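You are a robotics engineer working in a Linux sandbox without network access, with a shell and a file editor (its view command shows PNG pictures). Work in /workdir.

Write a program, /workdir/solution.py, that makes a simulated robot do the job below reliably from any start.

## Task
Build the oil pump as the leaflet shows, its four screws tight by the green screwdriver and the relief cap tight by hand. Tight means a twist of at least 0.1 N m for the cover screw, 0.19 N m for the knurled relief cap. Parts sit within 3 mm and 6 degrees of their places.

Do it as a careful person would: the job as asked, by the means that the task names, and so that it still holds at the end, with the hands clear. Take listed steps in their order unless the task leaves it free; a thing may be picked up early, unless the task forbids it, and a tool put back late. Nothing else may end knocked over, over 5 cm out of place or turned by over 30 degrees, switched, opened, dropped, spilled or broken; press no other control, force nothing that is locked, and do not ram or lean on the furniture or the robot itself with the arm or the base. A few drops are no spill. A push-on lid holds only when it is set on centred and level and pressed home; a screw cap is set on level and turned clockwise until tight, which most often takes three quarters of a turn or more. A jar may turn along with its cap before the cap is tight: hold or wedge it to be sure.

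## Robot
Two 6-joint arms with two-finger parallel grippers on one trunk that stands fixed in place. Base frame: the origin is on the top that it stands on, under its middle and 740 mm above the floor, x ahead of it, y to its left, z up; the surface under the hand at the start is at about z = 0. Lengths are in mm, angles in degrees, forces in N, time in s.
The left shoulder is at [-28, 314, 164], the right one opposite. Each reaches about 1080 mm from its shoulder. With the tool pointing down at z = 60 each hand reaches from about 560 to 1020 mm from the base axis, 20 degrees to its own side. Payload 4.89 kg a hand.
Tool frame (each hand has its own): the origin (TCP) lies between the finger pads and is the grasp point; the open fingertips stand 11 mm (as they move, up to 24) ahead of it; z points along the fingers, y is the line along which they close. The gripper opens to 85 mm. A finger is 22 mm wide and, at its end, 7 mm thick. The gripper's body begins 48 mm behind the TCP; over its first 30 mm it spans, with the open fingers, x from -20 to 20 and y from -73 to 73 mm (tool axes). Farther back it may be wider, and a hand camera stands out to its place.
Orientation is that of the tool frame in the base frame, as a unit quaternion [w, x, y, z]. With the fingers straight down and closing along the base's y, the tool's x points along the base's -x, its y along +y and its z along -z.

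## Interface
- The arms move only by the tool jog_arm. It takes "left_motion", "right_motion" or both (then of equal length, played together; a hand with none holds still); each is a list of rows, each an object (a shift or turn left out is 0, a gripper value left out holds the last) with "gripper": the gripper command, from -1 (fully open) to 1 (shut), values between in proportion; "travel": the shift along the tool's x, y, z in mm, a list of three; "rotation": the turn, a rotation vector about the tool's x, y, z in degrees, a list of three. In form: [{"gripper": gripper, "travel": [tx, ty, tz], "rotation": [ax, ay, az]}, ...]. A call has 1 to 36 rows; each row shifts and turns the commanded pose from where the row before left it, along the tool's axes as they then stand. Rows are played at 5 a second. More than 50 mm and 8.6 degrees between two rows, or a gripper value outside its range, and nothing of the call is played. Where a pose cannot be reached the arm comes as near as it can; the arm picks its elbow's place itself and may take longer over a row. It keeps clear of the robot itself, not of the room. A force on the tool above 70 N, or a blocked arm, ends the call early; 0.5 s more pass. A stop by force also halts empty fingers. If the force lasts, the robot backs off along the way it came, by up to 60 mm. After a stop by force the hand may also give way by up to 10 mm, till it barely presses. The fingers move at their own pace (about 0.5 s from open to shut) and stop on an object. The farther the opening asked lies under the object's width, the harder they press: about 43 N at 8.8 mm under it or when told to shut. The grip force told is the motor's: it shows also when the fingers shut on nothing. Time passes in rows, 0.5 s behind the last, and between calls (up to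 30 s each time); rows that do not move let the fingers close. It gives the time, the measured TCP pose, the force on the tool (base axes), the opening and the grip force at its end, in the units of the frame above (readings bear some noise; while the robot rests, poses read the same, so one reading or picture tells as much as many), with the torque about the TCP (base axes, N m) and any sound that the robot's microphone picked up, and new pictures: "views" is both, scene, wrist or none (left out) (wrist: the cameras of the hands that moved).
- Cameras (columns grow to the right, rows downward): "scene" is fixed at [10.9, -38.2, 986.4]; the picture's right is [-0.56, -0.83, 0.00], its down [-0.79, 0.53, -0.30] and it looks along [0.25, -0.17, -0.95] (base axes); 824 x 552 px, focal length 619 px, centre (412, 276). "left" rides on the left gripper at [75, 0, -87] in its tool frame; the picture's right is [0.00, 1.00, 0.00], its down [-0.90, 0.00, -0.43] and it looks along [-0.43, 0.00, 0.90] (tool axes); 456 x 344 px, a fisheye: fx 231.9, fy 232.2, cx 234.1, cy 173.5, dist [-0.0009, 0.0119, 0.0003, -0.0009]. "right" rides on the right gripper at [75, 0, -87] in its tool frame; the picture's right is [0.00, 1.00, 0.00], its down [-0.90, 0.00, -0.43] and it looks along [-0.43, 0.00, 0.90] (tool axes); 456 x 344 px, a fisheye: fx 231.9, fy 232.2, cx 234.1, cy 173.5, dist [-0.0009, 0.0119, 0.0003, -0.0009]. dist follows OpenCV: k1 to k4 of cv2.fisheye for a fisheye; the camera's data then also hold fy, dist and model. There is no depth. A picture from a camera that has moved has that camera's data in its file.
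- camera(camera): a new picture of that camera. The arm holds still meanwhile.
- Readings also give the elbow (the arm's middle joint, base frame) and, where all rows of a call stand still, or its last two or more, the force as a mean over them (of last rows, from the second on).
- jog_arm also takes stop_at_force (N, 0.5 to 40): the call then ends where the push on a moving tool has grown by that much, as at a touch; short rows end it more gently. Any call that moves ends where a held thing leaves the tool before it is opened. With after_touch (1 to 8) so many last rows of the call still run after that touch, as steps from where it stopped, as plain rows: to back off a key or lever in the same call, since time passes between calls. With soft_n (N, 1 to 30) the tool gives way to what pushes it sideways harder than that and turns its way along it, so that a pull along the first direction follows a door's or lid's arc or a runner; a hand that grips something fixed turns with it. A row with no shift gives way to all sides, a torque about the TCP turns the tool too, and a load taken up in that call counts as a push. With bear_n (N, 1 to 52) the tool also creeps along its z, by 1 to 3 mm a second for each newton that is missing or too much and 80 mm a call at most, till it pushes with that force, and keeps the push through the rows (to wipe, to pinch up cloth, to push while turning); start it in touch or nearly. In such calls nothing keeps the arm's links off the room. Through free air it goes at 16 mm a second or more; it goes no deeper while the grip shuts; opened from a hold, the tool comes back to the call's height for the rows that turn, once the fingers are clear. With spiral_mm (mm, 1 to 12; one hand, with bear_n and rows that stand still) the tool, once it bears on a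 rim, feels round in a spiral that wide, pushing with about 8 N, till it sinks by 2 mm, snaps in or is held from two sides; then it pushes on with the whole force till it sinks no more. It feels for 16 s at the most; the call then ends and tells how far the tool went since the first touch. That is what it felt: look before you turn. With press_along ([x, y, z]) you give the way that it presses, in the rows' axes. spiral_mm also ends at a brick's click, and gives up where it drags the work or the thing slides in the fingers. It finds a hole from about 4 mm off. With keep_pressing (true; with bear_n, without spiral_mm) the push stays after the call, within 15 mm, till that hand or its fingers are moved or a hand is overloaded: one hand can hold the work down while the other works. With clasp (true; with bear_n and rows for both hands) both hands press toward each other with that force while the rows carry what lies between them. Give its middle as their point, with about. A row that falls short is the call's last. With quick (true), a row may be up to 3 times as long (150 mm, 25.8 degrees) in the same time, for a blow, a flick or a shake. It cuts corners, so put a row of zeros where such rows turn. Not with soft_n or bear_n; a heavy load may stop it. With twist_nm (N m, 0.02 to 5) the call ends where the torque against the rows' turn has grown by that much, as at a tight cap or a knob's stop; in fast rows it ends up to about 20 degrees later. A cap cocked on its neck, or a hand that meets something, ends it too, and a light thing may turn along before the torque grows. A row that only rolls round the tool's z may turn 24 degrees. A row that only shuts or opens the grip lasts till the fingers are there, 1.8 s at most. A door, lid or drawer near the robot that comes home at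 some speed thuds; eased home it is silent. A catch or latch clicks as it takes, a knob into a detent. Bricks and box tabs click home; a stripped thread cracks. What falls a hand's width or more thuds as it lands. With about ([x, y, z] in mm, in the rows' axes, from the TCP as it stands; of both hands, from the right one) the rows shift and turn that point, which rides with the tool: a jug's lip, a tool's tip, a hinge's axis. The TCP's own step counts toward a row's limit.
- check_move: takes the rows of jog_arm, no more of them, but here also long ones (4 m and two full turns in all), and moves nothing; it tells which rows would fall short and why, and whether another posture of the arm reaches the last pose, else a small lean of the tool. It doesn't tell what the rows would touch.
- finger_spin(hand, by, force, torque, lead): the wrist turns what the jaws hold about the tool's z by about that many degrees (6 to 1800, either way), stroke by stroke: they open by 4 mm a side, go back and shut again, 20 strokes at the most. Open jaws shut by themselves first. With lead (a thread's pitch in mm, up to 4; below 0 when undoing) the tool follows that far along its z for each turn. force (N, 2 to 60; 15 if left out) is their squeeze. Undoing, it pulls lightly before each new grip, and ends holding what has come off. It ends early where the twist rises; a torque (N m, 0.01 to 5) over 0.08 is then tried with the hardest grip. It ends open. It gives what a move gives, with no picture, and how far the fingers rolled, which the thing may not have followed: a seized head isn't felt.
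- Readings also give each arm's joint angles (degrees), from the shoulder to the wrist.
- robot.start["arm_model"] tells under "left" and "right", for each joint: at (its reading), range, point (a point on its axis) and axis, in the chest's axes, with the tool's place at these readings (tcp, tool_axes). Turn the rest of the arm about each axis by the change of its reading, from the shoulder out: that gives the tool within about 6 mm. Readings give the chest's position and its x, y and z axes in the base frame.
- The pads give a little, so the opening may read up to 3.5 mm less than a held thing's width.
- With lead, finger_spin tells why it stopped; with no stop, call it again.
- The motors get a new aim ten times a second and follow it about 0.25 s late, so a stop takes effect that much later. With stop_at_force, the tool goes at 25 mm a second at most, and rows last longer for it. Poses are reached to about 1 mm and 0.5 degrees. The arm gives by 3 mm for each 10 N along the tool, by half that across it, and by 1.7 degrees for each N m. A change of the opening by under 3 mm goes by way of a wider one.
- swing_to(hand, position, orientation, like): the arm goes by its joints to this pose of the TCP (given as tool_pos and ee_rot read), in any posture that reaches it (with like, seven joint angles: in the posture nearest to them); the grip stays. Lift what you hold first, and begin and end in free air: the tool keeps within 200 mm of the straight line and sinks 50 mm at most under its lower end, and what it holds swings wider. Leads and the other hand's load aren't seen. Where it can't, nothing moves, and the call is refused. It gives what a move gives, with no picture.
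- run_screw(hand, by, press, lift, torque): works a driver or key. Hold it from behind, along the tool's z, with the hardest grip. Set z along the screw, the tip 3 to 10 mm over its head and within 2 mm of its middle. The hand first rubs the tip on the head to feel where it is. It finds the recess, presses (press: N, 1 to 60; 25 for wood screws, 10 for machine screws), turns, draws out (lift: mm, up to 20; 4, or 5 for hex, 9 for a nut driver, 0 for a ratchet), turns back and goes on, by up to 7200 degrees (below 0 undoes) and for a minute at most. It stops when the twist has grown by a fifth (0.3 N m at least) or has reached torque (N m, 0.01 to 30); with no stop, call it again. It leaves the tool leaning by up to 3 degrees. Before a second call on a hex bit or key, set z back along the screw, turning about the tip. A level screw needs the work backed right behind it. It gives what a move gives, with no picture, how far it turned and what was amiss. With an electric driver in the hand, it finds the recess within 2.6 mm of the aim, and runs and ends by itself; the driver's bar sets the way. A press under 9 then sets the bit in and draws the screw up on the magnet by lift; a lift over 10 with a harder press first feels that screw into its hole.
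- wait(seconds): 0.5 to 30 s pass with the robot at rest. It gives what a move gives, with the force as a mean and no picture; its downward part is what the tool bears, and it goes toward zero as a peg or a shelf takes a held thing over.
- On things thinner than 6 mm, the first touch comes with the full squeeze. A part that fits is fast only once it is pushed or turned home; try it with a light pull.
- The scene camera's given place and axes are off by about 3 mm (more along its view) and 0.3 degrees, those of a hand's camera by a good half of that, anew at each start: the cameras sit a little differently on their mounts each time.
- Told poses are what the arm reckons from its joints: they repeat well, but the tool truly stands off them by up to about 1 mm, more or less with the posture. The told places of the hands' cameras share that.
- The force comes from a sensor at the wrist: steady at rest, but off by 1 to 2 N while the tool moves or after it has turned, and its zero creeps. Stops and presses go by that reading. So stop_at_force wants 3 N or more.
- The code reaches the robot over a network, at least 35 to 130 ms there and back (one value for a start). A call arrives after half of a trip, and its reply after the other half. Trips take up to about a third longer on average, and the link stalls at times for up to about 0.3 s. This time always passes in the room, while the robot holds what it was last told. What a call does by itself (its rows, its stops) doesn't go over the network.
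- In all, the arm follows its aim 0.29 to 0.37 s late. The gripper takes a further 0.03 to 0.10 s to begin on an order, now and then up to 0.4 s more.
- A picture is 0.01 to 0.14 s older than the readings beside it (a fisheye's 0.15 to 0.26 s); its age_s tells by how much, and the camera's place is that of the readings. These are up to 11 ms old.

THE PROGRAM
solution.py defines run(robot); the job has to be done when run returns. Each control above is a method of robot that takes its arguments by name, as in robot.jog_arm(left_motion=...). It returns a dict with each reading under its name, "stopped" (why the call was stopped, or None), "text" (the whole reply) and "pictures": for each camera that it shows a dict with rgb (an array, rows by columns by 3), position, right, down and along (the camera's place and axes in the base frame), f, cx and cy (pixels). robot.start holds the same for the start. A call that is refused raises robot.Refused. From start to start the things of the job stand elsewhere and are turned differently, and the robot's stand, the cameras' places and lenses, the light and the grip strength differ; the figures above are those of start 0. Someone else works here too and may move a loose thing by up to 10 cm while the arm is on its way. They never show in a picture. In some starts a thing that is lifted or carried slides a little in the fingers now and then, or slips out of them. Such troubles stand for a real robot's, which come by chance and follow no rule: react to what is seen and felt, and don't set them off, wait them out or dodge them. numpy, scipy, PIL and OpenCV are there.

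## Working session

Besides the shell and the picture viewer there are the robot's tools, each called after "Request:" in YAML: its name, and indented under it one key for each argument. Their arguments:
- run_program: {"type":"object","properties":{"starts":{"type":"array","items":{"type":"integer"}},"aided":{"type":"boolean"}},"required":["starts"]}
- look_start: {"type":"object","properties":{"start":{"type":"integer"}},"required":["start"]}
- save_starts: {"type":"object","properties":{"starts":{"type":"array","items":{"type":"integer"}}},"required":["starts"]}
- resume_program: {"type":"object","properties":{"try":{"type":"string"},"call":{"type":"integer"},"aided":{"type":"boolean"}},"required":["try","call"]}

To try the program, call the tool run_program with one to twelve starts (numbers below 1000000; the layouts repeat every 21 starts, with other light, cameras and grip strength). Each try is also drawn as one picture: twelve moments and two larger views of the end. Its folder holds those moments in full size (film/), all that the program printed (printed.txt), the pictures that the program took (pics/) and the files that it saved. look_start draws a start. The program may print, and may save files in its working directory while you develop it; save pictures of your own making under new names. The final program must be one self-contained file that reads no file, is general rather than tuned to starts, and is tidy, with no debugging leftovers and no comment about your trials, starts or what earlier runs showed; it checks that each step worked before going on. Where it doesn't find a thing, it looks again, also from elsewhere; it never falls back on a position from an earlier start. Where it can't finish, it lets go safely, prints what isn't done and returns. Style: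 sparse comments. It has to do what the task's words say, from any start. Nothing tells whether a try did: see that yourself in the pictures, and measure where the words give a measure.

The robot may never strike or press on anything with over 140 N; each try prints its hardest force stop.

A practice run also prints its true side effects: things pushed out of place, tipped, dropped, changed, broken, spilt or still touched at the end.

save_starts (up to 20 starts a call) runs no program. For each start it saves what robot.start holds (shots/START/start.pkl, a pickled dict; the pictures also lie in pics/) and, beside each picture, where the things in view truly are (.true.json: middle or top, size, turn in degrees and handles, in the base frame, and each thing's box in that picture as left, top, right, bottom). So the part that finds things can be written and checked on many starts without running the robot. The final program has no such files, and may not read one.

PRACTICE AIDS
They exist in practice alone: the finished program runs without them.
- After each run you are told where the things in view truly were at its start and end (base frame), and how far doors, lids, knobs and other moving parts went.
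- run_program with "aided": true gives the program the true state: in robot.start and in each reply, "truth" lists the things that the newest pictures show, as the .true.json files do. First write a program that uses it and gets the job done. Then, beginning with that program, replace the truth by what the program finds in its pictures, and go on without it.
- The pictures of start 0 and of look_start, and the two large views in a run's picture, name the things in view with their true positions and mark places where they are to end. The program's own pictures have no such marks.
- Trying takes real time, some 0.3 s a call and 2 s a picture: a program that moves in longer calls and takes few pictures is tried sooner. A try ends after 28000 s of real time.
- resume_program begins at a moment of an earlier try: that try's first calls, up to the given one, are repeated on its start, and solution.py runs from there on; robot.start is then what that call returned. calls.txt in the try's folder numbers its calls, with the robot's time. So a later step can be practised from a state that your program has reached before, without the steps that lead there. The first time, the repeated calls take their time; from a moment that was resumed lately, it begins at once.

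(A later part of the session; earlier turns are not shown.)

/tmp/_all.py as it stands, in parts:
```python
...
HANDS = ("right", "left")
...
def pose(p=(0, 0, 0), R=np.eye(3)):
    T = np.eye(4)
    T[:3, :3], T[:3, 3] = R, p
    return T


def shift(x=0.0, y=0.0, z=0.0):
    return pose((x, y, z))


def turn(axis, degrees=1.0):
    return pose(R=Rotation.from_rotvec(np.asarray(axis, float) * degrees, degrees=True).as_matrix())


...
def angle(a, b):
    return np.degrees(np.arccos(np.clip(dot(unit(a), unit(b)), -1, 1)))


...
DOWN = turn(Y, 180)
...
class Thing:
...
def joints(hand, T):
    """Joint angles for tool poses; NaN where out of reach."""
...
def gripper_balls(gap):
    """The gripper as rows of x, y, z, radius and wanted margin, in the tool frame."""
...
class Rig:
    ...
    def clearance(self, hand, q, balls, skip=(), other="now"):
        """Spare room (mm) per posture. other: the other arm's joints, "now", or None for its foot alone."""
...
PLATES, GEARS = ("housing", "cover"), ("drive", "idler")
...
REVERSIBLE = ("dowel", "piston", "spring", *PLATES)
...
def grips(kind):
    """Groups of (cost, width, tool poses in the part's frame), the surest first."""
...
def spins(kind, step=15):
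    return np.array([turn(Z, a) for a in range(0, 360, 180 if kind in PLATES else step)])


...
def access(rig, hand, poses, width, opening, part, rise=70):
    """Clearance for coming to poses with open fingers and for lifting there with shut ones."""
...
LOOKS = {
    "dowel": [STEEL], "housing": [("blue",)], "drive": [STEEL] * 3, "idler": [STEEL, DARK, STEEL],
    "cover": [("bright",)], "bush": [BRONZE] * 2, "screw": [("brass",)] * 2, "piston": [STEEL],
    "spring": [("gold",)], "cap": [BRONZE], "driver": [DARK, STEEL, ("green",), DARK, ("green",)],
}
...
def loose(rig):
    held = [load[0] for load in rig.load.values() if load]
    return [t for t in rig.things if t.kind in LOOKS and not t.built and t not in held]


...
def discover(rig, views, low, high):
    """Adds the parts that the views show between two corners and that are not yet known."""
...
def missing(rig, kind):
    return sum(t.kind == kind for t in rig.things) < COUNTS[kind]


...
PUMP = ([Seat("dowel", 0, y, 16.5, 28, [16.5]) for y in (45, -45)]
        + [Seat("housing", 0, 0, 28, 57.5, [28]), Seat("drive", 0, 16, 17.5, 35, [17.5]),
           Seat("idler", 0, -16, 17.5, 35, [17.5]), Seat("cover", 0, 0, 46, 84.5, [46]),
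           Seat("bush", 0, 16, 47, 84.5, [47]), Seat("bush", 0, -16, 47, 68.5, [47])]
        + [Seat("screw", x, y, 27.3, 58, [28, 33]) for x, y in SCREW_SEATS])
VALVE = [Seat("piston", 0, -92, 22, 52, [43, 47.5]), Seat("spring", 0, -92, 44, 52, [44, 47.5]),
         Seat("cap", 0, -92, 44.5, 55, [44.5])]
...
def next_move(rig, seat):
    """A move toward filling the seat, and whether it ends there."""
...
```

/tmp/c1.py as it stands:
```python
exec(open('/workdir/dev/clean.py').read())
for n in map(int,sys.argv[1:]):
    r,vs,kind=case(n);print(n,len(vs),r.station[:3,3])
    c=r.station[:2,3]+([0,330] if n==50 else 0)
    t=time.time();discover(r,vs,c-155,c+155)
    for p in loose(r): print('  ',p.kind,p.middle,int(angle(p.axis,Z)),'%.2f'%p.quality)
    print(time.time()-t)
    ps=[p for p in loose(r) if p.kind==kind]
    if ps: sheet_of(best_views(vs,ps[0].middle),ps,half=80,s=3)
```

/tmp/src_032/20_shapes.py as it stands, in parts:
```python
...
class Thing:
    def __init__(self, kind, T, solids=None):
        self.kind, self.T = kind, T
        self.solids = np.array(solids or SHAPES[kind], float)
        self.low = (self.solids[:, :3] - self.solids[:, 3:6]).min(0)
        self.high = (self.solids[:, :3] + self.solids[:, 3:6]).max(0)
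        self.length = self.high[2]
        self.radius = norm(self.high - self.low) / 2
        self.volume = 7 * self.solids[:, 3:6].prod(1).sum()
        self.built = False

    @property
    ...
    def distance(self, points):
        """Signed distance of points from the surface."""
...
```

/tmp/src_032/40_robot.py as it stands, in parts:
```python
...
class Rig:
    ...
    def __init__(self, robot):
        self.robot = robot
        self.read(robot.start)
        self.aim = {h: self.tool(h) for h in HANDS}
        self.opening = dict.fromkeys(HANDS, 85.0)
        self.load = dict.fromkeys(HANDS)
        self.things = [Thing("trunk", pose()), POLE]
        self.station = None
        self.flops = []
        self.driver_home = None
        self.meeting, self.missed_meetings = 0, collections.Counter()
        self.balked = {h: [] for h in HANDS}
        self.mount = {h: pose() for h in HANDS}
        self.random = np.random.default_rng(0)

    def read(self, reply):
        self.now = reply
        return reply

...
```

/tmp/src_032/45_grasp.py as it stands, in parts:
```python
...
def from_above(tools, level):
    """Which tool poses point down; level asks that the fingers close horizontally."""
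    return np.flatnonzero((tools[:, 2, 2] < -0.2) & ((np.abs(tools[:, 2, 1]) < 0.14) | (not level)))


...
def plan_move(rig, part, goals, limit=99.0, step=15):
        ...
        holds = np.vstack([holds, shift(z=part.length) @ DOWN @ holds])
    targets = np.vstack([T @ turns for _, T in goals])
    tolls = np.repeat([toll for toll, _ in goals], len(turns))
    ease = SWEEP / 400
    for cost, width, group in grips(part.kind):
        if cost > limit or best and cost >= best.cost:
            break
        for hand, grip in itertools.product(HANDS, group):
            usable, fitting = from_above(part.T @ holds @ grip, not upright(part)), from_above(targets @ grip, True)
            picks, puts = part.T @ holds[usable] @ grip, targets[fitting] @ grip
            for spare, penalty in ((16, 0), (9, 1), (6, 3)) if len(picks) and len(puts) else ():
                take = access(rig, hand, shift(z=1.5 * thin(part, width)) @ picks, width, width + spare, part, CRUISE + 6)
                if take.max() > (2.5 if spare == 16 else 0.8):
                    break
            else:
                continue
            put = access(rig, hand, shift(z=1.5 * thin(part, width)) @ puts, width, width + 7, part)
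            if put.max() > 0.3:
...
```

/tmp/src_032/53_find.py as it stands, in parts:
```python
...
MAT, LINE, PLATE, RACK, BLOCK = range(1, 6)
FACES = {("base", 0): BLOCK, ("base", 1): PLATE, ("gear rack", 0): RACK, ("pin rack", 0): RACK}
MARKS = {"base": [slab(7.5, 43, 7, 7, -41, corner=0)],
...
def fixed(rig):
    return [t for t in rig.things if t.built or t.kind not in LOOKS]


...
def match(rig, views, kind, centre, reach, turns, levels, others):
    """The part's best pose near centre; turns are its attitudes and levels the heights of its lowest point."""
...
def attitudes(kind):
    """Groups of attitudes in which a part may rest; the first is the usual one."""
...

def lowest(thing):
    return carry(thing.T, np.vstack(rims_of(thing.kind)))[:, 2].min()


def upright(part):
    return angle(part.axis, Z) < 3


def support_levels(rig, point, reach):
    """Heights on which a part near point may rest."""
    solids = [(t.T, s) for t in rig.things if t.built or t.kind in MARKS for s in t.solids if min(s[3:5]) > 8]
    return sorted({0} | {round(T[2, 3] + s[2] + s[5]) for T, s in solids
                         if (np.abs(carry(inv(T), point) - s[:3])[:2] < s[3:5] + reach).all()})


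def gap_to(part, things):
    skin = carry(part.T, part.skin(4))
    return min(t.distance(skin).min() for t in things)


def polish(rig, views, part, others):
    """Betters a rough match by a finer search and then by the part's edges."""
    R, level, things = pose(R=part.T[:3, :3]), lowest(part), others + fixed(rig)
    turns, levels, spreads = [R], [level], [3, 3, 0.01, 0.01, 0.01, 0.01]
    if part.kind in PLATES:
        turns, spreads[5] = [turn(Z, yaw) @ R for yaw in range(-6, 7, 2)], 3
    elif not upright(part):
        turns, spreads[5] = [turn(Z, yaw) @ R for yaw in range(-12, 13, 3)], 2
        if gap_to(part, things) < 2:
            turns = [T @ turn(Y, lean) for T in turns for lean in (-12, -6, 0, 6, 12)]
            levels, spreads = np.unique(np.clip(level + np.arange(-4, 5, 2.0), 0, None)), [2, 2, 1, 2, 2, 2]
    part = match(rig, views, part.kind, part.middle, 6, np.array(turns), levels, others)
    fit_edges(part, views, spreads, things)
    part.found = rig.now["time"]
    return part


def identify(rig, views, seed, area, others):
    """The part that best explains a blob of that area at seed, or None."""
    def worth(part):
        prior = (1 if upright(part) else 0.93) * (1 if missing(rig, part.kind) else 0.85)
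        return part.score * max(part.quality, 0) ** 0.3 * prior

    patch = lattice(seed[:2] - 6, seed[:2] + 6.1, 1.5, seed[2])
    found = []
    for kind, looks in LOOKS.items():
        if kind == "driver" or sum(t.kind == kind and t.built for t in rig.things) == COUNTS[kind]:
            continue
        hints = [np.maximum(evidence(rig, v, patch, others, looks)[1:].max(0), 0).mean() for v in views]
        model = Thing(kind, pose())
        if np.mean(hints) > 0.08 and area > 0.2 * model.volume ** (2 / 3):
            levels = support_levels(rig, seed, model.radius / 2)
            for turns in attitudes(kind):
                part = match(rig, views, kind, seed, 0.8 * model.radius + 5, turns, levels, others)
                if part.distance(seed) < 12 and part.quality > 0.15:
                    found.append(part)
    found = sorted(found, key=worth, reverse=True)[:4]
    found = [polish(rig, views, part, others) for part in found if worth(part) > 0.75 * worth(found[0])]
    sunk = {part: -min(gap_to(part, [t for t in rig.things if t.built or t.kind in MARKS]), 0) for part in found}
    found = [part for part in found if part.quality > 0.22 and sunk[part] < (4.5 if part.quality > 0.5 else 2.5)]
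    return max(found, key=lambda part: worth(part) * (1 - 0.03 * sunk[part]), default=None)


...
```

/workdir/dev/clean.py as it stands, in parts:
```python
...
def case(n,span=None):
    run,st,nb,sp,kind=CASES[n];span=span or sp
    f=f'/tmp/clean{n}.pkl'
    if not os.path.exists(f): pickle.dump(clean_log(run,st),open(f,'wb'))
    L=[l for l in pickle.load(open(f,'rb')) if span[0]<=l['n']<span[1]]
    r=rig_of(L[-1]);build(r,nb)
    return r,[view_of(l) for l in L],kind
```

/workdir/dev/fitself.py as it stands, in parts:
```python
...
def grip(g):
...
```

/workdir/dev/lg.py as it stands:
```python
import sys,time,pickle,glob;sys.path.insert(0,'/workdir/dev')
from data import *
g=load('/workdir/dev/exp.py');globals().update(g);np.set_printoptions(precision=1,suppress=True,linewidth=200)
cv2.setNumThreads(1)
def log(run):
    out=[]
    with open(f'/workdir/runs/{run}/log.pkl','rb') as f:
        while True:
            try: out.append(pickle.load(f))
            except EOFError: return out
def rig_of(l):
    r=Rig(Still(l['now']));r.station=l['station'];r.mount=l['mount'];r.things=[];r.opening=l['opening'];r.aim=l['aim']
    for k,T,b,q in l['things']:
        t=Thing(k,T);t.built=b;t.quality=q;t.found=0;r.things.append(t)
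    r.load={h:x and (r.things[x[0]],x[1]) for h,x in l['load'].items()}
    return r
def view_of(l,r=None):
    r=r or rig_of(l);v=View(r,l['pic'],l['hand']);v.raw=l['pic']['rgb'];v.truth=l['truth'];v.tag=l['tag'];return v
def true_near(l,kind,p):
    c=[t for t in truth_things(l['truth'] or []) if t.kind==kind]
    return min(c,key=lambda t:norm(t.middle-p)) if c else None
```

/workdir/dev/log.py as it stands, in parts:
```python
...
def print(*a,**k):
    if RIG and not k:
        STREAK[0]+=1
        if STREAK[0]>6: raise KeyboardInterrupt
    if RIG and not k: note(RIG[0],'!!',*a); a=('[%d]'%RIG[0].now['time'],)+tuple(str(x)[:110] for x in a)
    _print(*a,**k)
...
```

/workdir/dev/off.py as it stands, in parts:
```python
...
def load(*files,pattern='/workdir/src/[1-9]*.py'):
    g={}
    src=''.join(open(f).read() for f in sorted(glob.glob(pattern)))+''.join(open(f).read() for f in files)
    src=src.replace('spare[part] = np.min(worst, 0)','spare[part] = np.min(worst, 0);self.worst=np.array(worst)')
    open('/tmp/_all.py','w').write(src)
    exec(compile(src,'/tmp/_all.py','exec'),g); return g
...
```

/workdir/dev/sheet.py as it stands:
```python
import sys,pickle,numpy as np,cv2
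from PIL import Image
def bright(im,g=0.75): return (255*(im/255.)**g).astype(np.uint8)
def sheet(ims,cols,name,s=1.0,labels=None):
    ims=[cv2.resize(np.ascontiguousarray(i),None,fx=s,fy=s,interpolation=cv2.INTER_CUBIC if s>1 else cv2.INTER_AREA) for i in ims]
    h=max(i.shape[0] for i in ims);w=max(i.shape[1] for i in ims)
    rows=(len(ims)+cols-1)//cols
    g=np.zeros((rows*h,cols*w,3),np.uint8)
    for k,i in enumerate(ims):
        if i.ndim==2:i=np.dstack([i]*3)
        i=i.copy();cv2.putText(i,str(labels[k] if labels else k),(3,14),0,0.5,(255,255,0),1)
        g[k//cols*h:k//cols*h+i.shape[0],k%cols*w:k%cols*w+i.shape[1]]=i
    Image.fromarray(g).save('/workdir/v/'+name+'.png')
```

```bash
cd /workdir; ls runs | tail -40; for r in runs/029_* runs/031_* runs/032_*; do echo "== $r: $(grep -c setback $r/printed.txt)"; grep setback $r/printed.txt | cut -c1-130 | head -5; done
```

```text
027_start8
028_start5
028_start9
029_start0
029_start10
029_start11
029_start12
029_start14
029_start15
029_start16
029_start17
029_start18
029_start19
029_start5
029_start9
030_start19
031_start22
031_start23
031_start24
031_start25
031_start27
031_start28
031_start29
031_start31
031_start34
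031_start35
031_start39
031_start40
032_start41
032_start42
032_start43
032_start44
032_start45
032_start46
032_start47
032_start48
032_start49
032_start50
032_start51
032_start52
== runs/029_start0: 1
[559] setback: the fingers met something beside the cover
== runs/029_start10: 6
[455] setback: stopped on the way: stopped in row 1 (left hand): the held thing left the tool; the commanded pose is now the 
[976] setback: no idler is to be seen
[1168] setback: no idler is to be seen
[1361] setback: no idler is to be seen
[1554] setback: no idler is to be seen
== runs/029_start11: 0
== runs/029_start12: 5
[1256] setback: the screw is not known to be tight: the twist has grown
[1322] setback: the screw is not known to be tight: the twist has grown
[1645] setback: the screw is not known to be tight: the twist has grown
[2018] setback: the screw is not known to be tight: the bit has found no recess
[2423] setback: a straight move ended early: stopped in row 6 (right hand): the held thing left the tool; the commanded pose i
== runs/029_start14: 10
[389] setback: the fingers did not shut on the housing
[420] setback: a straight move ended early: stopped in row 6 (right hand): the held thing left the tool; the commanded pose i
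[1376] setback: stopped on the way: stopped in row 12 (right hand): the held thing left the tool; the commanded pose is now th
[1768] setback: the screw is not known to be tight: the bit has found no recess
[2077] setback: the screw is not known to be tight: the bit has found no recess
== runs/029_start15: 1
[681] setback: the screw is not where it was
== runs/029_start16: 0
== runs/029_start17: 0
== runs/029_start18: 1
[730] setback: the fingers did not shut on the bush
== runs/029_start19: 2
[642] setback: stopped on the way: stopped in row 3 (right hand): the arm was blocked (upper arm on something outside); the c
[1139] setback: the screw is not known to be tight: the bit has found no recess
== runs/029_start5: 4
[1364] setback: the screw is not known to be tight: the bit has found no recess
[1788] setback: the screw is not known to be tight: the twist has grown
[1929] setback: the screw is not known to be tight: the twist has grown
[2343] setback: stopped on the way: stopped in row 1 (right hand): the held thing left the tool; the commanded pose is now the
== runs/029_start9: 8
[409] setback: a straight move ended early: stopped in row 6 (left hand): the held thing left the tool; the commanded pose is
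[906] setback: stopped on the way: stopped in row 8 (right hand): the held thing left the tool; the commanded pose is now the
[1138] setback: the screw is not known to be tight: the bit has found no recess
[1662] setback: the screw is not known to be tight: the bit has found no recess
[1791] setback: the screw is not known to be tight: the bit has found no recess
== runs/031_start22: 2
[652] setback: the screw is not where it was
[721] setback: the screw is not where it was
== runs/031_start23: 0
== runs/031_start24: 2
[518] setback: the fingers did not shut on the cover
[1861] setback: the screw is not known to be tight: the bit has found no recess
== runs/031_start25: 2
[1713] setback: the screw is not known to be tight: the bit has found no recess
[2006] setback: the fingers did not shut on the spring
== runs/031_start27: 0
== runs/031_start28: 3
[380] setback: the fingers met something beside the housing
[1183] setback: the screw is not known to be tight: the driver has shifted
[1631] setback: the screw is not known to be tight: the bit has found no recess
== runs/031_start29: 6
[491] setback: the idler is not in its seat
[817] setback: the screw does not go in
[823] setback: stopped on the way: stopped in row 13 (right hand): the held thing left the tool; the commanded pose is now th
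[1187] setback: stopped on the way: stopped in row 1 (right hand): the held thing left the tool; the commanded pose is now the
[1648] setback: the screw is not known to be tight: the bit has found no recess
== runs/031_start31: 2
[360] setback: the fingers did not shut on the housing
[1618] setback: the screw is not known to be tight: the bit has found no recess
== runs/031_start34: 4
[418] setback: the fingers did not shut on the drive
[1389] setback: the screw is not known to be tight: the bit has found no recess
[1666] setback: the screw is not known to be tight: the bit has found no recess
[1982] setback: the screw is not known to be tight: the bit has found no recess
== runs/031_start35: 1
[657] setback: the fingers did not shut on the bush
== runs/031_start39: 8
[626] setback: a straight move ended early: stopped in row 6 (left hand): the held thing left the tool; the commanded pose is
[786] setback: stopped on the way: stopped in row 2 (right hand): the held thing left the tool; the commanded pose is now the
[2072] setback: no free way to the driver
[2073] setback: no free way to the driver
[2074] setback: no free way to the driver
== runs/031_start40: 1
[1768] setback: the screw is not known to be tight: the bit has found no recess
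== runs/032_start41: 10
setback: the cover does not go in
setback: no cover is to be seen
setback: no cover is to be seen
setback: no cover is to be seen
setback: no cover is to be seen
== runs/032_start42: 2
setback: the idler does not go in
setback: the fingers did not shut on the idler
== runs/032_start43: 0
== runs/032_start44: 6
setback: the housing is not where it was
setback: stopped on the way: stopped in row 9 (right hand): the held thing left the tool; the commanded pose is now the measured o
setback: stopped on the way: stopped in row 5 (right hand): the held thing left the tool; the commanded pose is now the measured o
setback: a straight move ended early: stopped in row 3 (right hand): the held thing left the tool; the commanded pose is now the m
setback: stopped on the way: stopped in row 3 (right hand): the held thing left the tool; the commanded pose is now the measured o
== runs/032_start45: 2
setback: the screw is not known to be tight: it turns freely and follows no thread
setback: the screw is not known to be tight: the bit has slid off the head
== runs/032_start46: 4
setback: the housing is not in its seat
setback: the idler does not go in
setback: the fingers did not shut on the bush
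setback: the screw is not known to be tight: the bit has found no recess
== runs/032_start47: 10
setback: the dowel is not in its seat
setback: no dowel is to be seen
setback: no dowel is to be seen
setback: no dowel is to be seen
setback: no dowel is to be seen
== runs/032_start48: 1
setback: the screw is not known to be tight: the bit has found no recess
== runs/032_start49: 7
setback: the fingers met something beside the dowel
setback: a straight move ended early: stopped in row 6 (right hand): the held thing left the tool; the commanded pose is now the m
setback: a straight move ended early: stopped in row 6 (left hand): the held thing left the tool; the commanded pose is now the me
setback: no idler is to be seen
setback: the screw is not known to be tight: the bit has found no recess
== runs/032_start50: 11
setback: the screw is not known to be tight: the bit has found no recess
setback: stopped on the way: stopped in row 1 (right hand): the held thing left the tool; the commanded pose is now the measured o
setback: no driver is to be seen
setback: no driver is to be seen
setback: no driver is to be seen
== runs/032_start51: 3
setback: a straight move ended early: stopped in row 6 (right hand): the held thing left the tool; the commanded pose is now the m
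setback: the screw is not known to be tight: the bit has found no recess
setback: stopped on the way: stopped in row 1 (right hand): the held thing left the tool; the commanded pose is now the measured o
== runs/032_start52: 5
setback: a straight move ended early: stopped in row 6 (left hand): the held thing left the tool; the commanded pose is now the me
setback: a straight move ended early: stopped in row 6 (left hand): the held thing left the tool; the commanded pose is now the me
setback: the bush is not where it was
setback: the screw is not known to be tight: the bit has found no recess
setback: the screw is not known to be tight: the bit has found no recess
```

```bash
cd /workdir; cat dev/data.py dev/exp.py dev/dry.py; ls exps; cat /tmp/t4.py /tmp/t6.py /tmp/sheet.py
```

```text
import pickle,sys,numpy as np
sys.path.insert(0,'/workdir/dev')
from sheet import *
from off import *
SETS={12:'020_start12',0:'021_start0',4:'021_start4',14:'021_start14',16:'021_start16',18:'021_start18',19:'021_start19'}
def data(n): return pickle.load(open(f'/workdir/runs/{SETS[n]}/data.pkl','rb'))
class Still:
    def __init__(s,now): s.start=now
def views_of(g,d,sel=lambda l:True,mount=None):
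    out=[]
    for l in d['log']:
        if not sel(l): continue
        r=g['Rig'](Still(l['now']))
        if mount: r.mount=mount
        v=g['View'](r,l['pic'],l['hand']); v.raw=l["pic"]["rgb"]; v.tag=l['tag']; v.truth=l['truth']; v.now=l['now']; out.append(v)
    return out
ST={12:(300,-387),0:(300,-187),4:(300,-487),14:(250,-587),16:(250,-487),18:(250,-437),19:(300,-187)}
def overlay(g,v,things,centre=None,half=60,s=4,others=()):
    c=v.project(np.array(centre if centre is not None else things[0].middle));x0,y0=np.round(c).astype(int)-half
    M=np.array([[s,0,(-x0+.5)*s-.5],[0,s,(-y0+.5)*s-.5]],float)
    im=cv2.warpAffine(bright(v.raw),M,(2*half*s,2*half*s),flags=cv2.INTER_CUBIC)
    for t in things:
        p,_=g['edges'](t,v.eye,others)
        for u in v.project(p)@M[:,:2].T+M[:,2]:
            cv2.circle(im,(int(round(u[0])),int(round(u[1]))),0 if s<3 else 1,(255,0,255),-1)
    return im

import pickle,time,sys
sys.path.insert(0,'/workdir/dev')
NAMES={'dowel pin':'dowel','gear housing':'housing','long-shafted drive gear':'drive','black idler gear':'idler','pump cover':'cover','bronze bush':'bush','relief piston':'piston','relief spring':'spring','cover screw':'screw','knurled relief cap':'cap','green cross screwdriver':'driver'}
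def truth_things(tr):
    out=[]
    for t in tr:
        if t['name'] not in NAMES: continue
        th=Thing(NAMES[t['name']],pose())
        if th.kind=='driver': R=turn(Z,t['yaw']+180)@turn(Y,90)
        elif th.kind in('housing','cover'): R=turn(Z,t['yaw']+90)
        else: R=turn(Z,t['yaw'])@turn(Y,t['tilt'])
        th.T=pose(t['centre'])@R@shift(z=-th.length/2); th.raw=t; out.append(th)
    return out
def setup(robot,st=None):
    r=Rig(robot); th=truth_things(robot.start.get('truth',[]))
    if st is None:
        d=max((t for t in th if t.kind=='dowel'),key=lambda t:t.T[1,3]); st=d.T[:2,3]+[40,173]
    r.station=shift(*st)
    r.things+=th+[Thing(k,r.station) for k in('base','gear rack','pin rack','neighbour')]
    r.pics=[]
    return r
def pic(r,h,tag=''):
    o=r.robot.camera(camera=h);p=o['pictures'][h];p['tool']=r.tool(h) if h!='scene' else None;p['gap']=r.gap(h) if h!='scene' else 0;p['truth']=o.get('truth');p['tag']=tag;p['hand']=h
    p['q']={k:r.q(k) for k in HANDS};p['tools']={k:r.tool(k) for k in HANDS};p['gaps']={k:r.gap(k) for k in HANDS}
    r.pics.append(p);pickle.dump(r.pics,open('pics.pkl','wb'));return p
def say(r,h,tag=''):
    o=r.now;print(tag,'|',o['time'],o[h+'_tool_pos'],'F',o[h+'_wrist_force'],'M',o[h+'_ft_torque'],'gap',o[h+'_finger_gap'],o[h+'_gripper_force'],'|',o['stopped'],[l for l in o['text'].split('\n') if not l.startswith(('left','right','chest','time','stops so')) and l!=o['stopped']])
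def tell(p,kind):
    print('   truth',[(t['centre'],t['yaw'],t['tilt']) for t in p['truth'] if NAMES.get(t['name'])==kind])
"""kinematic dry run: no vision, no contact"""
import sys,os;sys.path.insert(0,'/workdir/dev')
from t_plan import *
import t_plan
class Dry:
    class Refused(Exception): pass
    def __init__(s,start):
        s.start=start;s.now={k:v for k,v in start.items() if k not in('pictures','truth')};s.now['stopped']=None;s.now['text']='';s.width={h:0 for h in HANDS}
        r=Rig(s);s.T={h:r.tool(h) for h in HANDS};s.calls=0
    def reply(s,dt=0.5):
        s.now=dict(s.now);s.now['time']+=dt;s.calls+=1;return s.now
    def jog_arm(s,left_motion=None,right_motion=None,**k):
        h,rows=('left',left_motion) if left_motion else('right',right_motion)
        s.now=dict(s.now);s.now['stopped']=None
        for row in rows:
            T=s.T[h]@pose(row['travel'])@turn(row['rotation']);q=joints(h,T)[0]
            if not np.isfinite(q).all(): print('UNREACHABLE',h,T[:3,3],s.now[h+'_joint angles']);break
            s.T[h]=T;s.now[h+'_joint angles']=list(np.insert(q,2,0))
        x,y,z,w=Rotation.from_matrix(s.T[h][:3,:3]).as_quat();s.now[h+'_ee_rot']=[w,x,y,z];s.now[h+'_tool_pos']=list(s.T[h][:3,3])
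        s.now[h+'_finger_gap']=max((1-rows[-1]['gripper'])*42.5,s.width[h] if rows[-1]['gripper']>.99 else 0)
        return s.reply(.5+.2*len(rows))
    def run_screw(s,**k):
        s.jog_arm(right_motion=[dict(gripper=1,travel=[0,0,6],rotation=[0,0,0])]);return dict(s.reply(),stopped='the twist has grown',text='turned: 1900')
    def finger_spin(s,**k): return dict(s.reply(),stopped='the twist has grown',text='fingers rolled: 1000')
G=g
def dry(n,edit=None,which=lambda name:True):
    r0=scene(n);rob=Dry(r0.robot.start);r=Rig(rob);r.station=r0.station;r.things=r0.things
    for t in r.things: t.quality=.7;t.found=0
    if edit: edit(r)
    og=G['grasp']
    def gr(rig,h,p,grip,w): rob.width[h]=w;og(rig,h,p,grip,w)
    ot=G['take'];out=[]
    def tk(rig,m):
        if m.cost>3 or m.part.kind=="driver" and m.goal is not None: out.append('%s(%d) %s c%.1f w%d p%d->%d'%(m.part.kind,angle(m.part.axis,Z),m.hand[0],m.cost,m.width,angle(m.grip[:3,2],-Z),angle(m.goal[:3,2],Z)))
        ot(rig,m)
    osp=G['stands_proud'];osc=G['screwing_pose']
    def sp(rig,part,*a):
        v=osp(rig,part,*a)
        if v==0: out.append('nofeel '+part.kind)
        return 0
    def sc(rig,tip):
        T=osc(rig,tip)
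        if angle(T[:3,2],-Z)>.5: out.append('lean %.1f'%angle(T[:3,2],-Z))
        return T
    def rec(rig,part,*a):
        if part.kind=='driver': part.T=resting(part,pose(part.middle*[1,1,0]),turn(Z,heading(part.axis))@turn(Y,86.5))
        part.T=shift(z=-lowest(part))@part.T
    osk=G['sink']
    def sk(rig,h,T,*a,**k):
        if h=='right' and held_from_behind(rig) and rig.load[h][0].kind=='driver': T=shift(z=max(0,61.5-(T@rig.load[h][1])[2,3]))@T
        return osk(rig,h,T,*a,**k)
    patch=dict(sink=sk,grasp=gr,take=tk,stands_proud=sp,screwing_pose=sc,snap=lambda rig,h:None,still_there=lambda *a:True,fit_edges=lambda *a,**k:None,unmasked=lambda v:v,support=lambda t,v,m,o:np.zeros(len(m)),recover=rec,survey=lambda rig:None)
    old={k:G[k] for k in patch};G.update(patch);t0=time.time()
    try:
        for name,act in steps()[1:]:
            if not which(name): continue
            if name.startswith('fit') and not any(t.kind==name.split()[2] for t in loose(r)):
                s=act.__defaults__[0];t=Thing(s.kind,r.station@shift(s.x,s.y,s.z));t.built=True;r.things.append(t);continue
            if not persist(r,act,6): out.append('FAILED '+name)
        persist(r,stand_down,2)
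    finally: G.update(old)
    print(n,'cpu %d sim %d calls %d'%(time.time()-t0,r.now['time'],rob.calls),out,flush=True)
    return r
if __name__=='__main__':
    for n in map(int,sys.argv[1:]): dry(n)
collect.py
e1.py
e2.py
e3.py
e4.py
p1.py
import sys;sys.path.insert(0,'/workdir/dev')
from lg import *
L=log(sys.argv[1]);sel=list(range(int(sys.argv[2]),int(sys.argv[3])));kind=sys.argv[4]
r=rig_of(L[sel[-1]]);ls=[L[i] for i in sel]
nxt=rig_of(L[min(sel[-1]+1,len(L)-1)]);r.station=nxt.station;r.mount=nxt.mount;r.things=nxt.things
vs=[view_of(l) for l in ls]
for v in vs: v.T=v.told@r.mount[v.hand]
tr=[t for l in ls for t in l['truth'] or [] if NAMES.get(t['name'])==kind] if 0 else [t for l in ls for t in l['truth'] or [] if kind in t['name']]
print(tr[-1],carry(inv(r.station),tr[-1]['centre']))
c=np.array(tr[-1]['centre'],float)
om=g['match'];op=g['polish'];C=[]
def m(rig,views,k,centre,reach,turns,levels,others):
    p=om(rig,views,k,centre,reach,turns,levels,others)
    if reach>6 and p.quality>.1: print('  ',k,len(views),levels,carry(inv(r.station),p.middle),int(angle(p.axis,Z)),int(heading(p.axis)),'%.0f %.2f'%(p.score,p.quality),'gap %.1f low %.1f'%(gap_to(p,fixed(r)),lowest(p)))
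    return p
def po(*a):
    p=op(*a);C.append((p,a[1]));print('POL',p.kind,carry(inv(r.station),p.middle),int(angle(p.axis,Z)),int(heading(p.axis)),'%.0f %.2f'%(p.score,p.quality),'gap %.1f low %.1f'%(gap_to(p,fixed(r)),lowest(p)));return p
g['match']=m;g['polish']=po
n=len(r.things);discover(r,vs,c[:2]-(110 if "driver" in kind else 45),c[:2]+(110 if "driver" in kind else 45))
if C:
    p,near=C[0];ims=[overlay(g,v,[p],half=60,s=4) for v in near];ims+=[ims[0]*0]*(6-len(ims))
    cv2.imwrite('/tmp/o.png',np.vstack([np.hstack(ims[:3]),np.hstack(ims[3:6])])[...,::-1])
if len(sys.argv)>5:
    r.load={h:None for h in HANDS}
    seat=next(s for s in PUMP+VALVE if s.kind==kind)
    t=time.time();m,direct=next_move(r,seat);print(m.part.kind,m.hand,m.cost,m.width,m.opening,angle(m.grip[:3,2],-Z),direct,time.time()-t, (m.part.T@m.hold@m.grip)[:3,2:].T)
import sys;sys.path.insert(0,'/workdir/dev')
from lg import *
ot=g['trace_driver']
def tr_(*a):
    r=ot(*a)
    if V: print('      ',a[2],a[3],'%.2f q %.2f'%(r[0],r[1].quality))
    return r
g['trace_driver']=tr_
V=sys.argv[1]=='v'
for run in sys.argv[2:]:
    L=log(run);groups=[]
    for i,l in enumerate(L):
        t='survey' if 'survey' in l['tag'] else 'search' if 'search' in l['tag'] else None
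        if t:
            if groups and groups[-1][1][-1]==i-1 and groups[-1][0]==t and len(L[i-1]['things'])==len(l['things']) and not(t=='survey' and len(groups[-1][1])>20 and norm(np.array(l['pic']['position'])-L[groups[-1][1][0]]['pic']['position'])<150): groups[-1][1].append(i)
            else: groups.append((t,[i]))
    for t,sel in groups[:12]:
        ls=[L[i] for i in sel];r=rig_of(ls[-1])
        if any(r.load.values()): continue
        nxt=rig_of(L[min(sel[-1]+1,len(L)-1)]);r.station=nxt.station;r.mount=nxt.mount;r.things=[t for t in fixed(nxt) if not t.built]+[t for t in r.things if t.built]
        tr=[t for l in ls for t in l['truth'] or [] if 'screwdriver' in t['name']]
        vs=[view_of(l) for l in ls]
        for v in vs: v.T=v.told@r.mount[v.hand]
        t0=time.time();d=find_driver(r,vs,*(MAT_CORNERS+r.station[:2,3]))
        if tr: best=max(sharpness(v,np.array(tr[-1]['handles'][0])) for v in vs)
        if not d and (not tr or best<.3): continue
        print(run,t,sel[0],len(sel),'%.0fs'%(time.time()-t0),end=' ')
        if not d: print('NONE',tr[-1]['centre'],'%.2f'%best);continue
        d=d[0]
        if not tr: print('FALSE',d.middle);continue
        ax=unit(np.array(tr[-1]['handles'][0])-tr[-1]['centre'])
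        e=d.middle-tr[-1]['centre']
        print('along %.1f'%dot(e,ax),e-dot(e,ax)*ax,'yaw %.1f tilt %.1f true %.1f'%(wrap(heading(d.axis)-tr[-1]['yaw']-180),angle(d.axis,Z),angle(ax,Z)),'q %.2f low %.1f sharp %.2f'%(d.quality,lowest(d),best),flush=True)
import sys,glob,cv2,numpy as np
run=sys.argv[1];ims=[]
for n in sys.argv[2:]:
    f=glob.glob(f'/workdir/runs/{run}/pics/{int(n):03d}_*.png')[0]
    im=cv2.resize(cv2.imread(f),None,fx=1.5,fy=1.5,interpolation=cv2.INTER_CUBIC);cv2.putText(im,f.split('/')[-1],(5,20),0,.6,(0,255,255),2);ims.append(im)
while len(ims)%2: ims.append(ims[0]*0)
cv2.imwrite('/tmp/o.png',np.vstack([np.hstack(ims[i:i+2]) for i in range(0,len(ims),2)]))
```

```bash
cd /workdir; export OMP_NUM_THREADS=1; python3 - <<'E'
import re
p='src/53_find.py';s=open(p).read()
s=s.replace('''FACES = {("base", 0): BLOCK, ("base", 1): PLATE, ("gear rack", 0): RACK, ("pin rack", 0): RACK}''','''FACES = {("base", 0): BLOCK, ("housing", 0): BLOCK, ("cover", 0): BLOCK, ("base", 1): PLATE,
         ("gear rack", 0): RACK, ("pin rack", 0): RACK}''')
s=s.replace('''def lowest(thing):''','''def odd_attitudes(kind):
    """Attitudes in which a fallen part may lean on other things."""
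    if kind in PLATES:
        return np.array([turn(Z, yaw) @ turn(Y, tilt) @ turn(Z, spin) for tilt in (10, 22, 34, 48, 65, 85)
                         for yaw in range(0, 360, 30) for spin in range(0, 180, 15)])
    return np.array([turn(Z, yaw) @ turn(Y, tilt) for tilt in range(15, 90 if kind in REVERSIBLE else 180, 15)
                     for yaw in range(0, 360, 20)])


def lowest(thing):''')
s=s.replace('''    turns, levels, spreads = [R], [level], [3, 3, 0.01, 0.01, 0.01, 0.01]
    if part.kind in PLATES:''','''    turns, levels, spreads, askew = [R], [level], [3, 3, 0.01, 0.01, 0.01, 0.01], part.askew
    if askew:
        for size in (8, 4, 2):
            turns = [turn(a, size) @ R for a in itertools.product((-1, 0, 1), repeat=3)]
            levels, spreads = np.unique(np.clip(level + size * np.linspace(-1, 1, 5), 0, None)), [2] * 6
            part = match(rig, views, part.kind, part.middle, size + 2, np.array(turns), levels, others)
            R, level = pose(R=part.T[:3, :3]), lowest(part)
        turns, levels = [R], [level]
    elif part.kind in PLATES:''')
s=s.replace('''    part.found = rig.now["time"]
    return part


def identify''','''    part.found, part.askew = rig.now["time"], askew
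    return part


def identify''')
s=s.replace('''        prior = (1 if upright(part) else 0.93) * (1 if missing(rig, part.kind) else 0.85)''','''        prior = (1 if upright(part) else 0.8 if part.askew else 0.93) * (1 if missing(rig, part.kind) else 0.85)''')
s=s.replace('''            levels = support_levels(rig, seed, model.radius / 2)
            for turns in attitudes(kind):
                part = match(rig, views, kind, seed, 0.8 * model.radius + 5, turns, levels, others)
                if part.distance(seed) < 12 and part.quality > 0.15:
                    found.append(part)
''','''            levels, reach = support_levels(rig, seed, model.radius / 2), 0.8 * model.radius + 5
            parts = [match(rig, views, kind, seed, reach, turns, levels, others) for turns in attitudes(kind)]
            if kind in rig.lost and missing(rig, kind) and min(t.distance(seed) for t in rig.things) < 2 * model.radius:
                parts.append(match(rig, views, kind, seed, reach, odd_attitudes(kind), np.arange(0, 66, 5), others))
                parts[-1].askew = True
            found += [part for part in parts if part.distance(seed) < 12 and part.quality > 0.15]
''')
s=s.replace('''    return max(found, key=lambda part: worth(part) * (1 - 0.03''','''    found = [part for part in found if not part.askew or gap_to(part, others + fixed(rig)) < 3]
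    return max(found, key=lambda part: worth(part) * (1 - 0.03''')
open(p,'w').write(s)
p='src/20_shapes.py';s=open(p).read()
s=s.replace("        self.built = False\n","        self.built = self.askew = False\n")
open(p,'w').write(s)
p='src/40_robot.py';s=open(p).read()
s=s.replace("        self.flops = []\n","        self.flops, self.lost = [], set()\n")
open(p,'w').write(s)
E
cat dev/off.py; sed -i 's/    t=time.time();discover/    r.lost={kind};t=time.time();discover/' /tmp/c1.py; python3 /tmp/c1.py 41
```

```text
import glob,json,pickle,sys
def load(*files,pattern='/workdir/src/[1-9]*.py'):
    g={}
    src=''.join(open(f).read() for f in sorted(glob.glob(pattern)))+''.join(open(f).read() for f in files)
    src=src.replace('spare[part] = np.min(worst, 0)','spare[part] = np.min(worst, 0);self.worst=np.array(worst)')
    open('/tmp/_all.py','w').write(src)
    exec(compile(src,'/tmp/_all.py','exec'),g); return g
class Fake:
    def __init__(s,n):
        s.start=pickle.load(open(f'/workdir/shots/{n}/start.pkl','rb'))
        seen=[]
        for f in glob.glob(f'/workdir/shots/{n}/**/*.true.json',recursive=True):
            t=json.load(open(f))
            for x in (t if isinstance(t,list) else t.get('things',t)):
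                if not any(y['name']==x['name'] and y['centre']==x['centre'] for y in seen): seen.append(x)
        s.start['truth']=seen
41 14 [ 300.2 -536.8   -0.1]
   driver [ 436.7 -789.9   11.8] 86 0.65
   cover [ 224.4 -569.4   29.6] 26 0.78
   bush [ 405.3 -474.4   10. ] 0 0.56
   bush [ 396.2 -624.    10. ] 0 0.76
   piston [ 234.5 -589.7   11. ] 0 0.16
24.459189891815186
```

View /tmp/o.png

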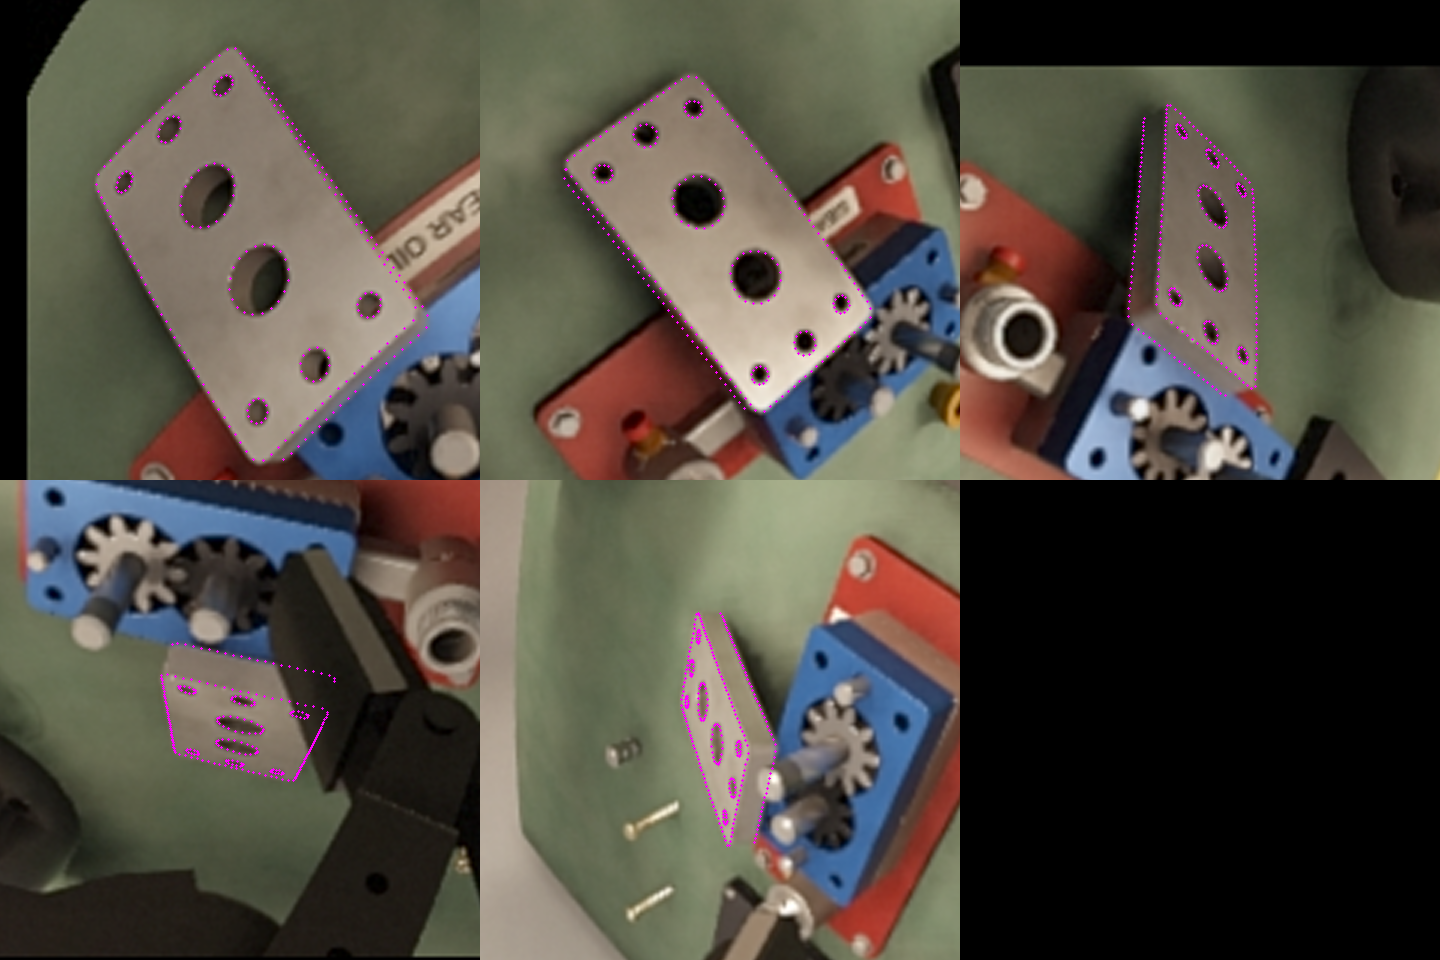

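```bash
cd /workdir; export OMP_NUM_THREADS=1; python3 - <<'E'
p='src/45_grasp.py';s=open(p).read()
s=s.replace('''            usable, fitting = from_above(part.T @ holds @ grip, not upright(part)), from_above(targets @ grip, True)
''','''            usable = from_above(part.T @ holds @ grip, not upright(part) and part.kind not in PLATES)
            fitting = from_above(targets @ grip, True)
''')
open(p,'w').write(s)
E
cat > /tmp/c3.py <<'E'
exec(open('/workdir/dev/clean.py').read())
n=int(sys.argv[1]);r,vs,kind=case(n)
c=r.station[:2,3]+([0,330] if n==50 else 0)
r.lost={kind};discover(r,vs,c-155,c+155)
r.things=[t for t in r.things if t.built or getattr(t,'quality',1)>.2 or t.kind not in LOOKS]
seat=next(s for s in PUMP+VALVE if s.kind==kind)
t=time.time();m,direct=next_move(r,seat);print(m.part.kind,m.hand,m.cost,m.width,m.opening,angle(m.grip[:3,2],-Z),direct,time.time()-t, (m.part.T@m.hold@m.grip)[:3,2:].T,m.grip[:3,3])
E
python3 /tmp/c3.py 41 & python3 /tmp/sheet.py 032_start50 704 708 712 716 720 724; wait
```

```text
Traceback (most recent call last):
  File "/tmp/sheet.py", line 4, in <module>
    f=glob.glob(f'/workdir/runs/{run}/pics/{int(n):03d}_*.png')[0]
      ~~~~~~~~~~~~~~~~~~~~~~~~~~~~~~~~~~~~~~~~~~~~~~~~~~~~~~~~~^^^
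IndexError: list index out of range
Traceback (most recent call last):
  File "/tmp/c3.py", line 7, in <module>
    t=time.time();m,direct=next_move(r,seat);print(m.part.kind,m.hand,m.cost,m.width,m.opening,angle(m.grip[:3,2],-Z),direct,time.time()-t, (m.part.T@m.hold@m.grip)[:3,2:].T,m.grip[:3,3])
                           ~~~~~~~~~^^^^^^^^
  File "/tmp/_all.py", line 1853, in next_move
    survey(rig)
    ~~~~~~^^^^^
  File "/tmp/_all.py", line 1442, in survey
    views = survey_views(rig)
  File "/tmp/_all.py", line 1427, in survey_views
    views = look_round(rig, point, 255, 3, views)
  File "/tmp/_all.py", line 1413, in look_round
    view = look(rig, point, distance, known, hands) or look(rig, point, 1.35 * distance, known, hands)
           ~~~~^^^^^^^^^^^^^^^^^^^^^^^^^^^^^^^^^^^^
  File "/tmp/_all.py", line 1394, in look
    if rig.load[hand] is None and rig.opening[hand] < 85:
                                  ~~~~~~~~~~~^^^^^^
KeyError: 'right'
```

View /tmp/o.png

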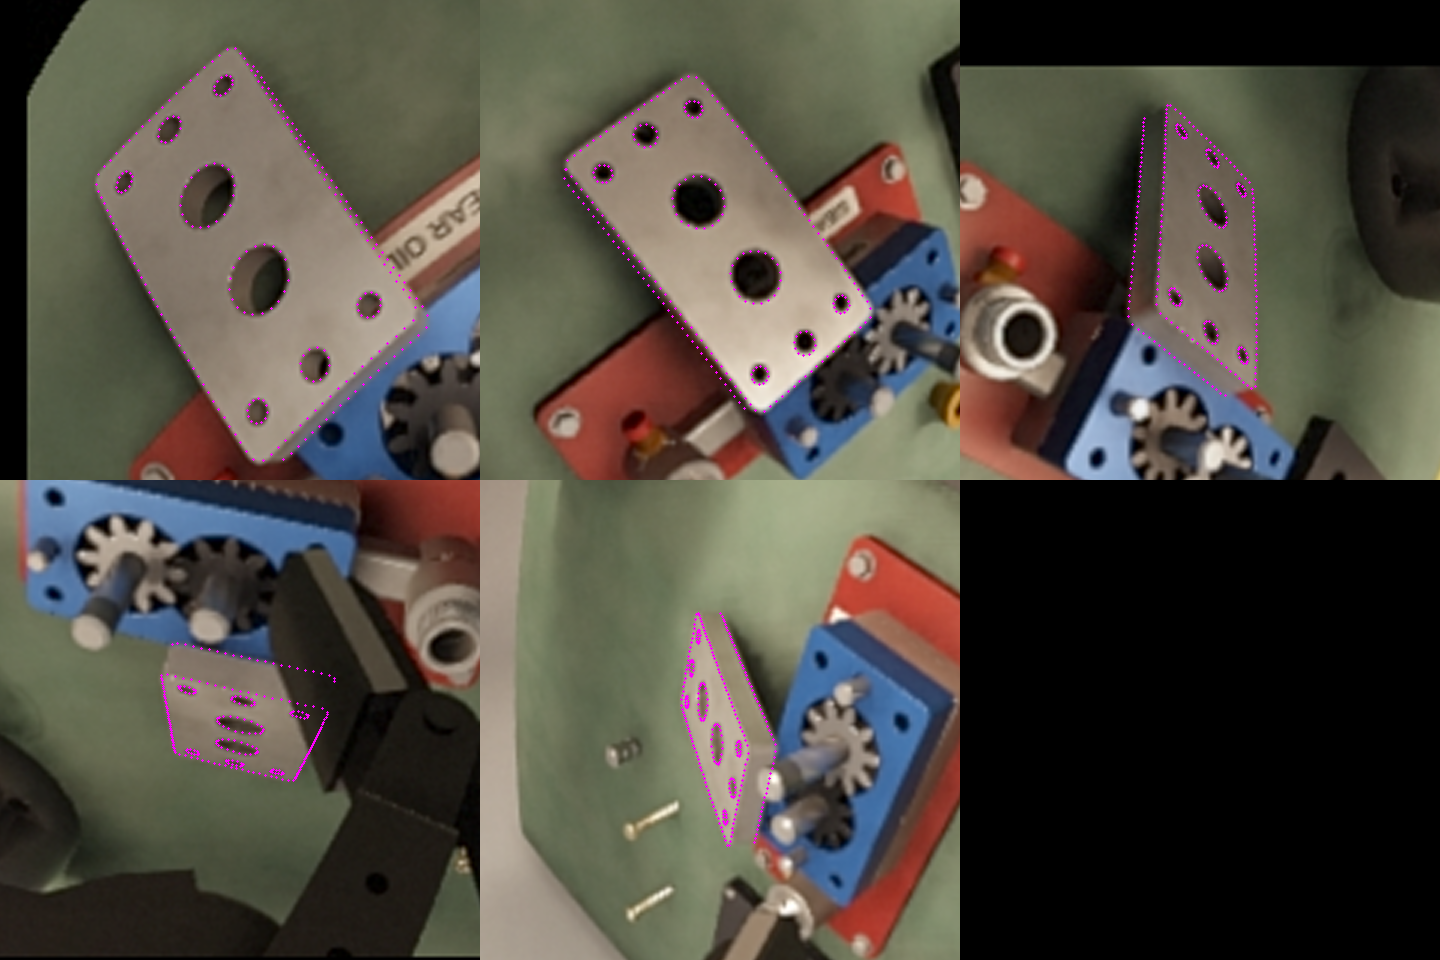

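```bash
cd /workdir; export OMP_NUM_THREADS=1; cat > /tmp/c3.py <<'E'
exec(open('/workdir/dev/clean.py').read())
n=int(sys.argv[1]);r,vs,kind=case(n)
c=r.station[:2,3]+([0,330] if n==50 else 0)
f=f'/tmp/things{n}.pkl'
if not os.path.exists(f):
    r.lost={kind};discover(r,vs,c-155,c+155)
    pickle.dump([(t.kind,t.T,t.quality) for t in loose(r) if t.quality>.2],open(f,'wb'))
else:
    for k,T,q in pickle.load(open(f,'rb')):
        t=Thing(k,T);t.quality=q;r.things.append(t)
part=next(t for t in loose(r) if t.kind==kind);print(part.T.round(2).tolist())
holds=spins(kind);holds=np.vstack([holds,shift(z=part.length)@DOWN@holds])
for cost,width,group in grips(kind):
    for hand in HANDS:
        picks=np.array([part.T@h@G for h in holds for G in group]);picks=picks[from_above(picks,False)]
        q=joints(hand,picks);ok=np.isfinite(q).all(1)
        if ok.any():
            s=access(r,hand,picks[ok],width,width+6,part,78)
            r.clearance(hand,q[ok][s.argmax()],gripper_balls(width+6),[part],None)
            print('%.1f'%cost,hand,ok.sum(),'%.1f'%s.max(),q[ok][s.argmax()],r.worst[:,0])
E
python3 /tmp/c3.py 41; ls runs/032_start50/pics | sed -n '1400,1500p' | grep png | tr '\n' ' '; ls runs/032_start50/pics | wc -l
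```

```text
[[0.03, 0.89, -0.45, 227.07], [-1.0, 0.03, -0.01, -569.32], [0.0, 0.45, 0.89, 24.19], [0.0, 0.0, 0.0, 1.0]]
4.0 right 2 0.7 [-65.  -23.9 154.6 127.1  98.6 113.4] [ 14.1  92.  427.9  68.7  61.1  59.1 171.2 347.3 568.3]
5.0 right 2 6.6 [-62.1 -22.6 152.6 126.1  98.4 -63.8] [ 12.9  92.  429.6  53.4  71.5  71.2 181.2 377.9 574.5]
5.9 right 2 3.1 [-59.9 -21.4 151.  125.3  98.2 -61.5] [  3.3  92.  430.9  53.1  80.9  81.3 190.  404.5 578. ]
6.0 right 2 0.9 [-65.1 -24.2 154.5 126.8  98.6 113.3] [ 14.6  92.  427.8  68.7  60.5  59.3 169.2 346.2 566.5]
7.0 right 2 6.7 [-62.2 -22.8 152.6 125.8  98.4 116.1] [ 13.5  92.  429.5  69.   71.   71.5 179.4 376.8 572.8]
7.9 right 2 3.7 [-60.  -21.7 150.9 125.   98.2 118.4] [  4.   92.  430.8  69.3  80.4  81.6 188.3 403.4 577. ]
794
```

```bash
cd /workdir; export OMP_NUM_THREADS=1; ls runs/032_start50/pics | grep png | sort -n | awk -F_ '$1>=695 && $1<800' | tr '\n' ' '; python3 /tmp/sheet.py 032_start50 $(ls runs/032_start50/pics | grep png | sort -n | awk -F_ '$1>=701 && $1<740 {print $1}' | head -6)
```

```text
695_left.png 701_right.png 704_right.png 708_right.png 711_right.png 714_right.png 718_right.png 721_right.png 724_right.png 727_right.png 730_right.png 733_right.png 736_right.png 739_right.png 742_right.png 745_right.png 748_right.png 751_right.png 754_right.png 757_right.png 760_right.png 764_right.png 767_right.png 770_right.png 774_right.png 777_right.png 780_right.png 783_right.png 786_right.png 789_right.png 792_right.png 795_right.png 798_right.png 
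```

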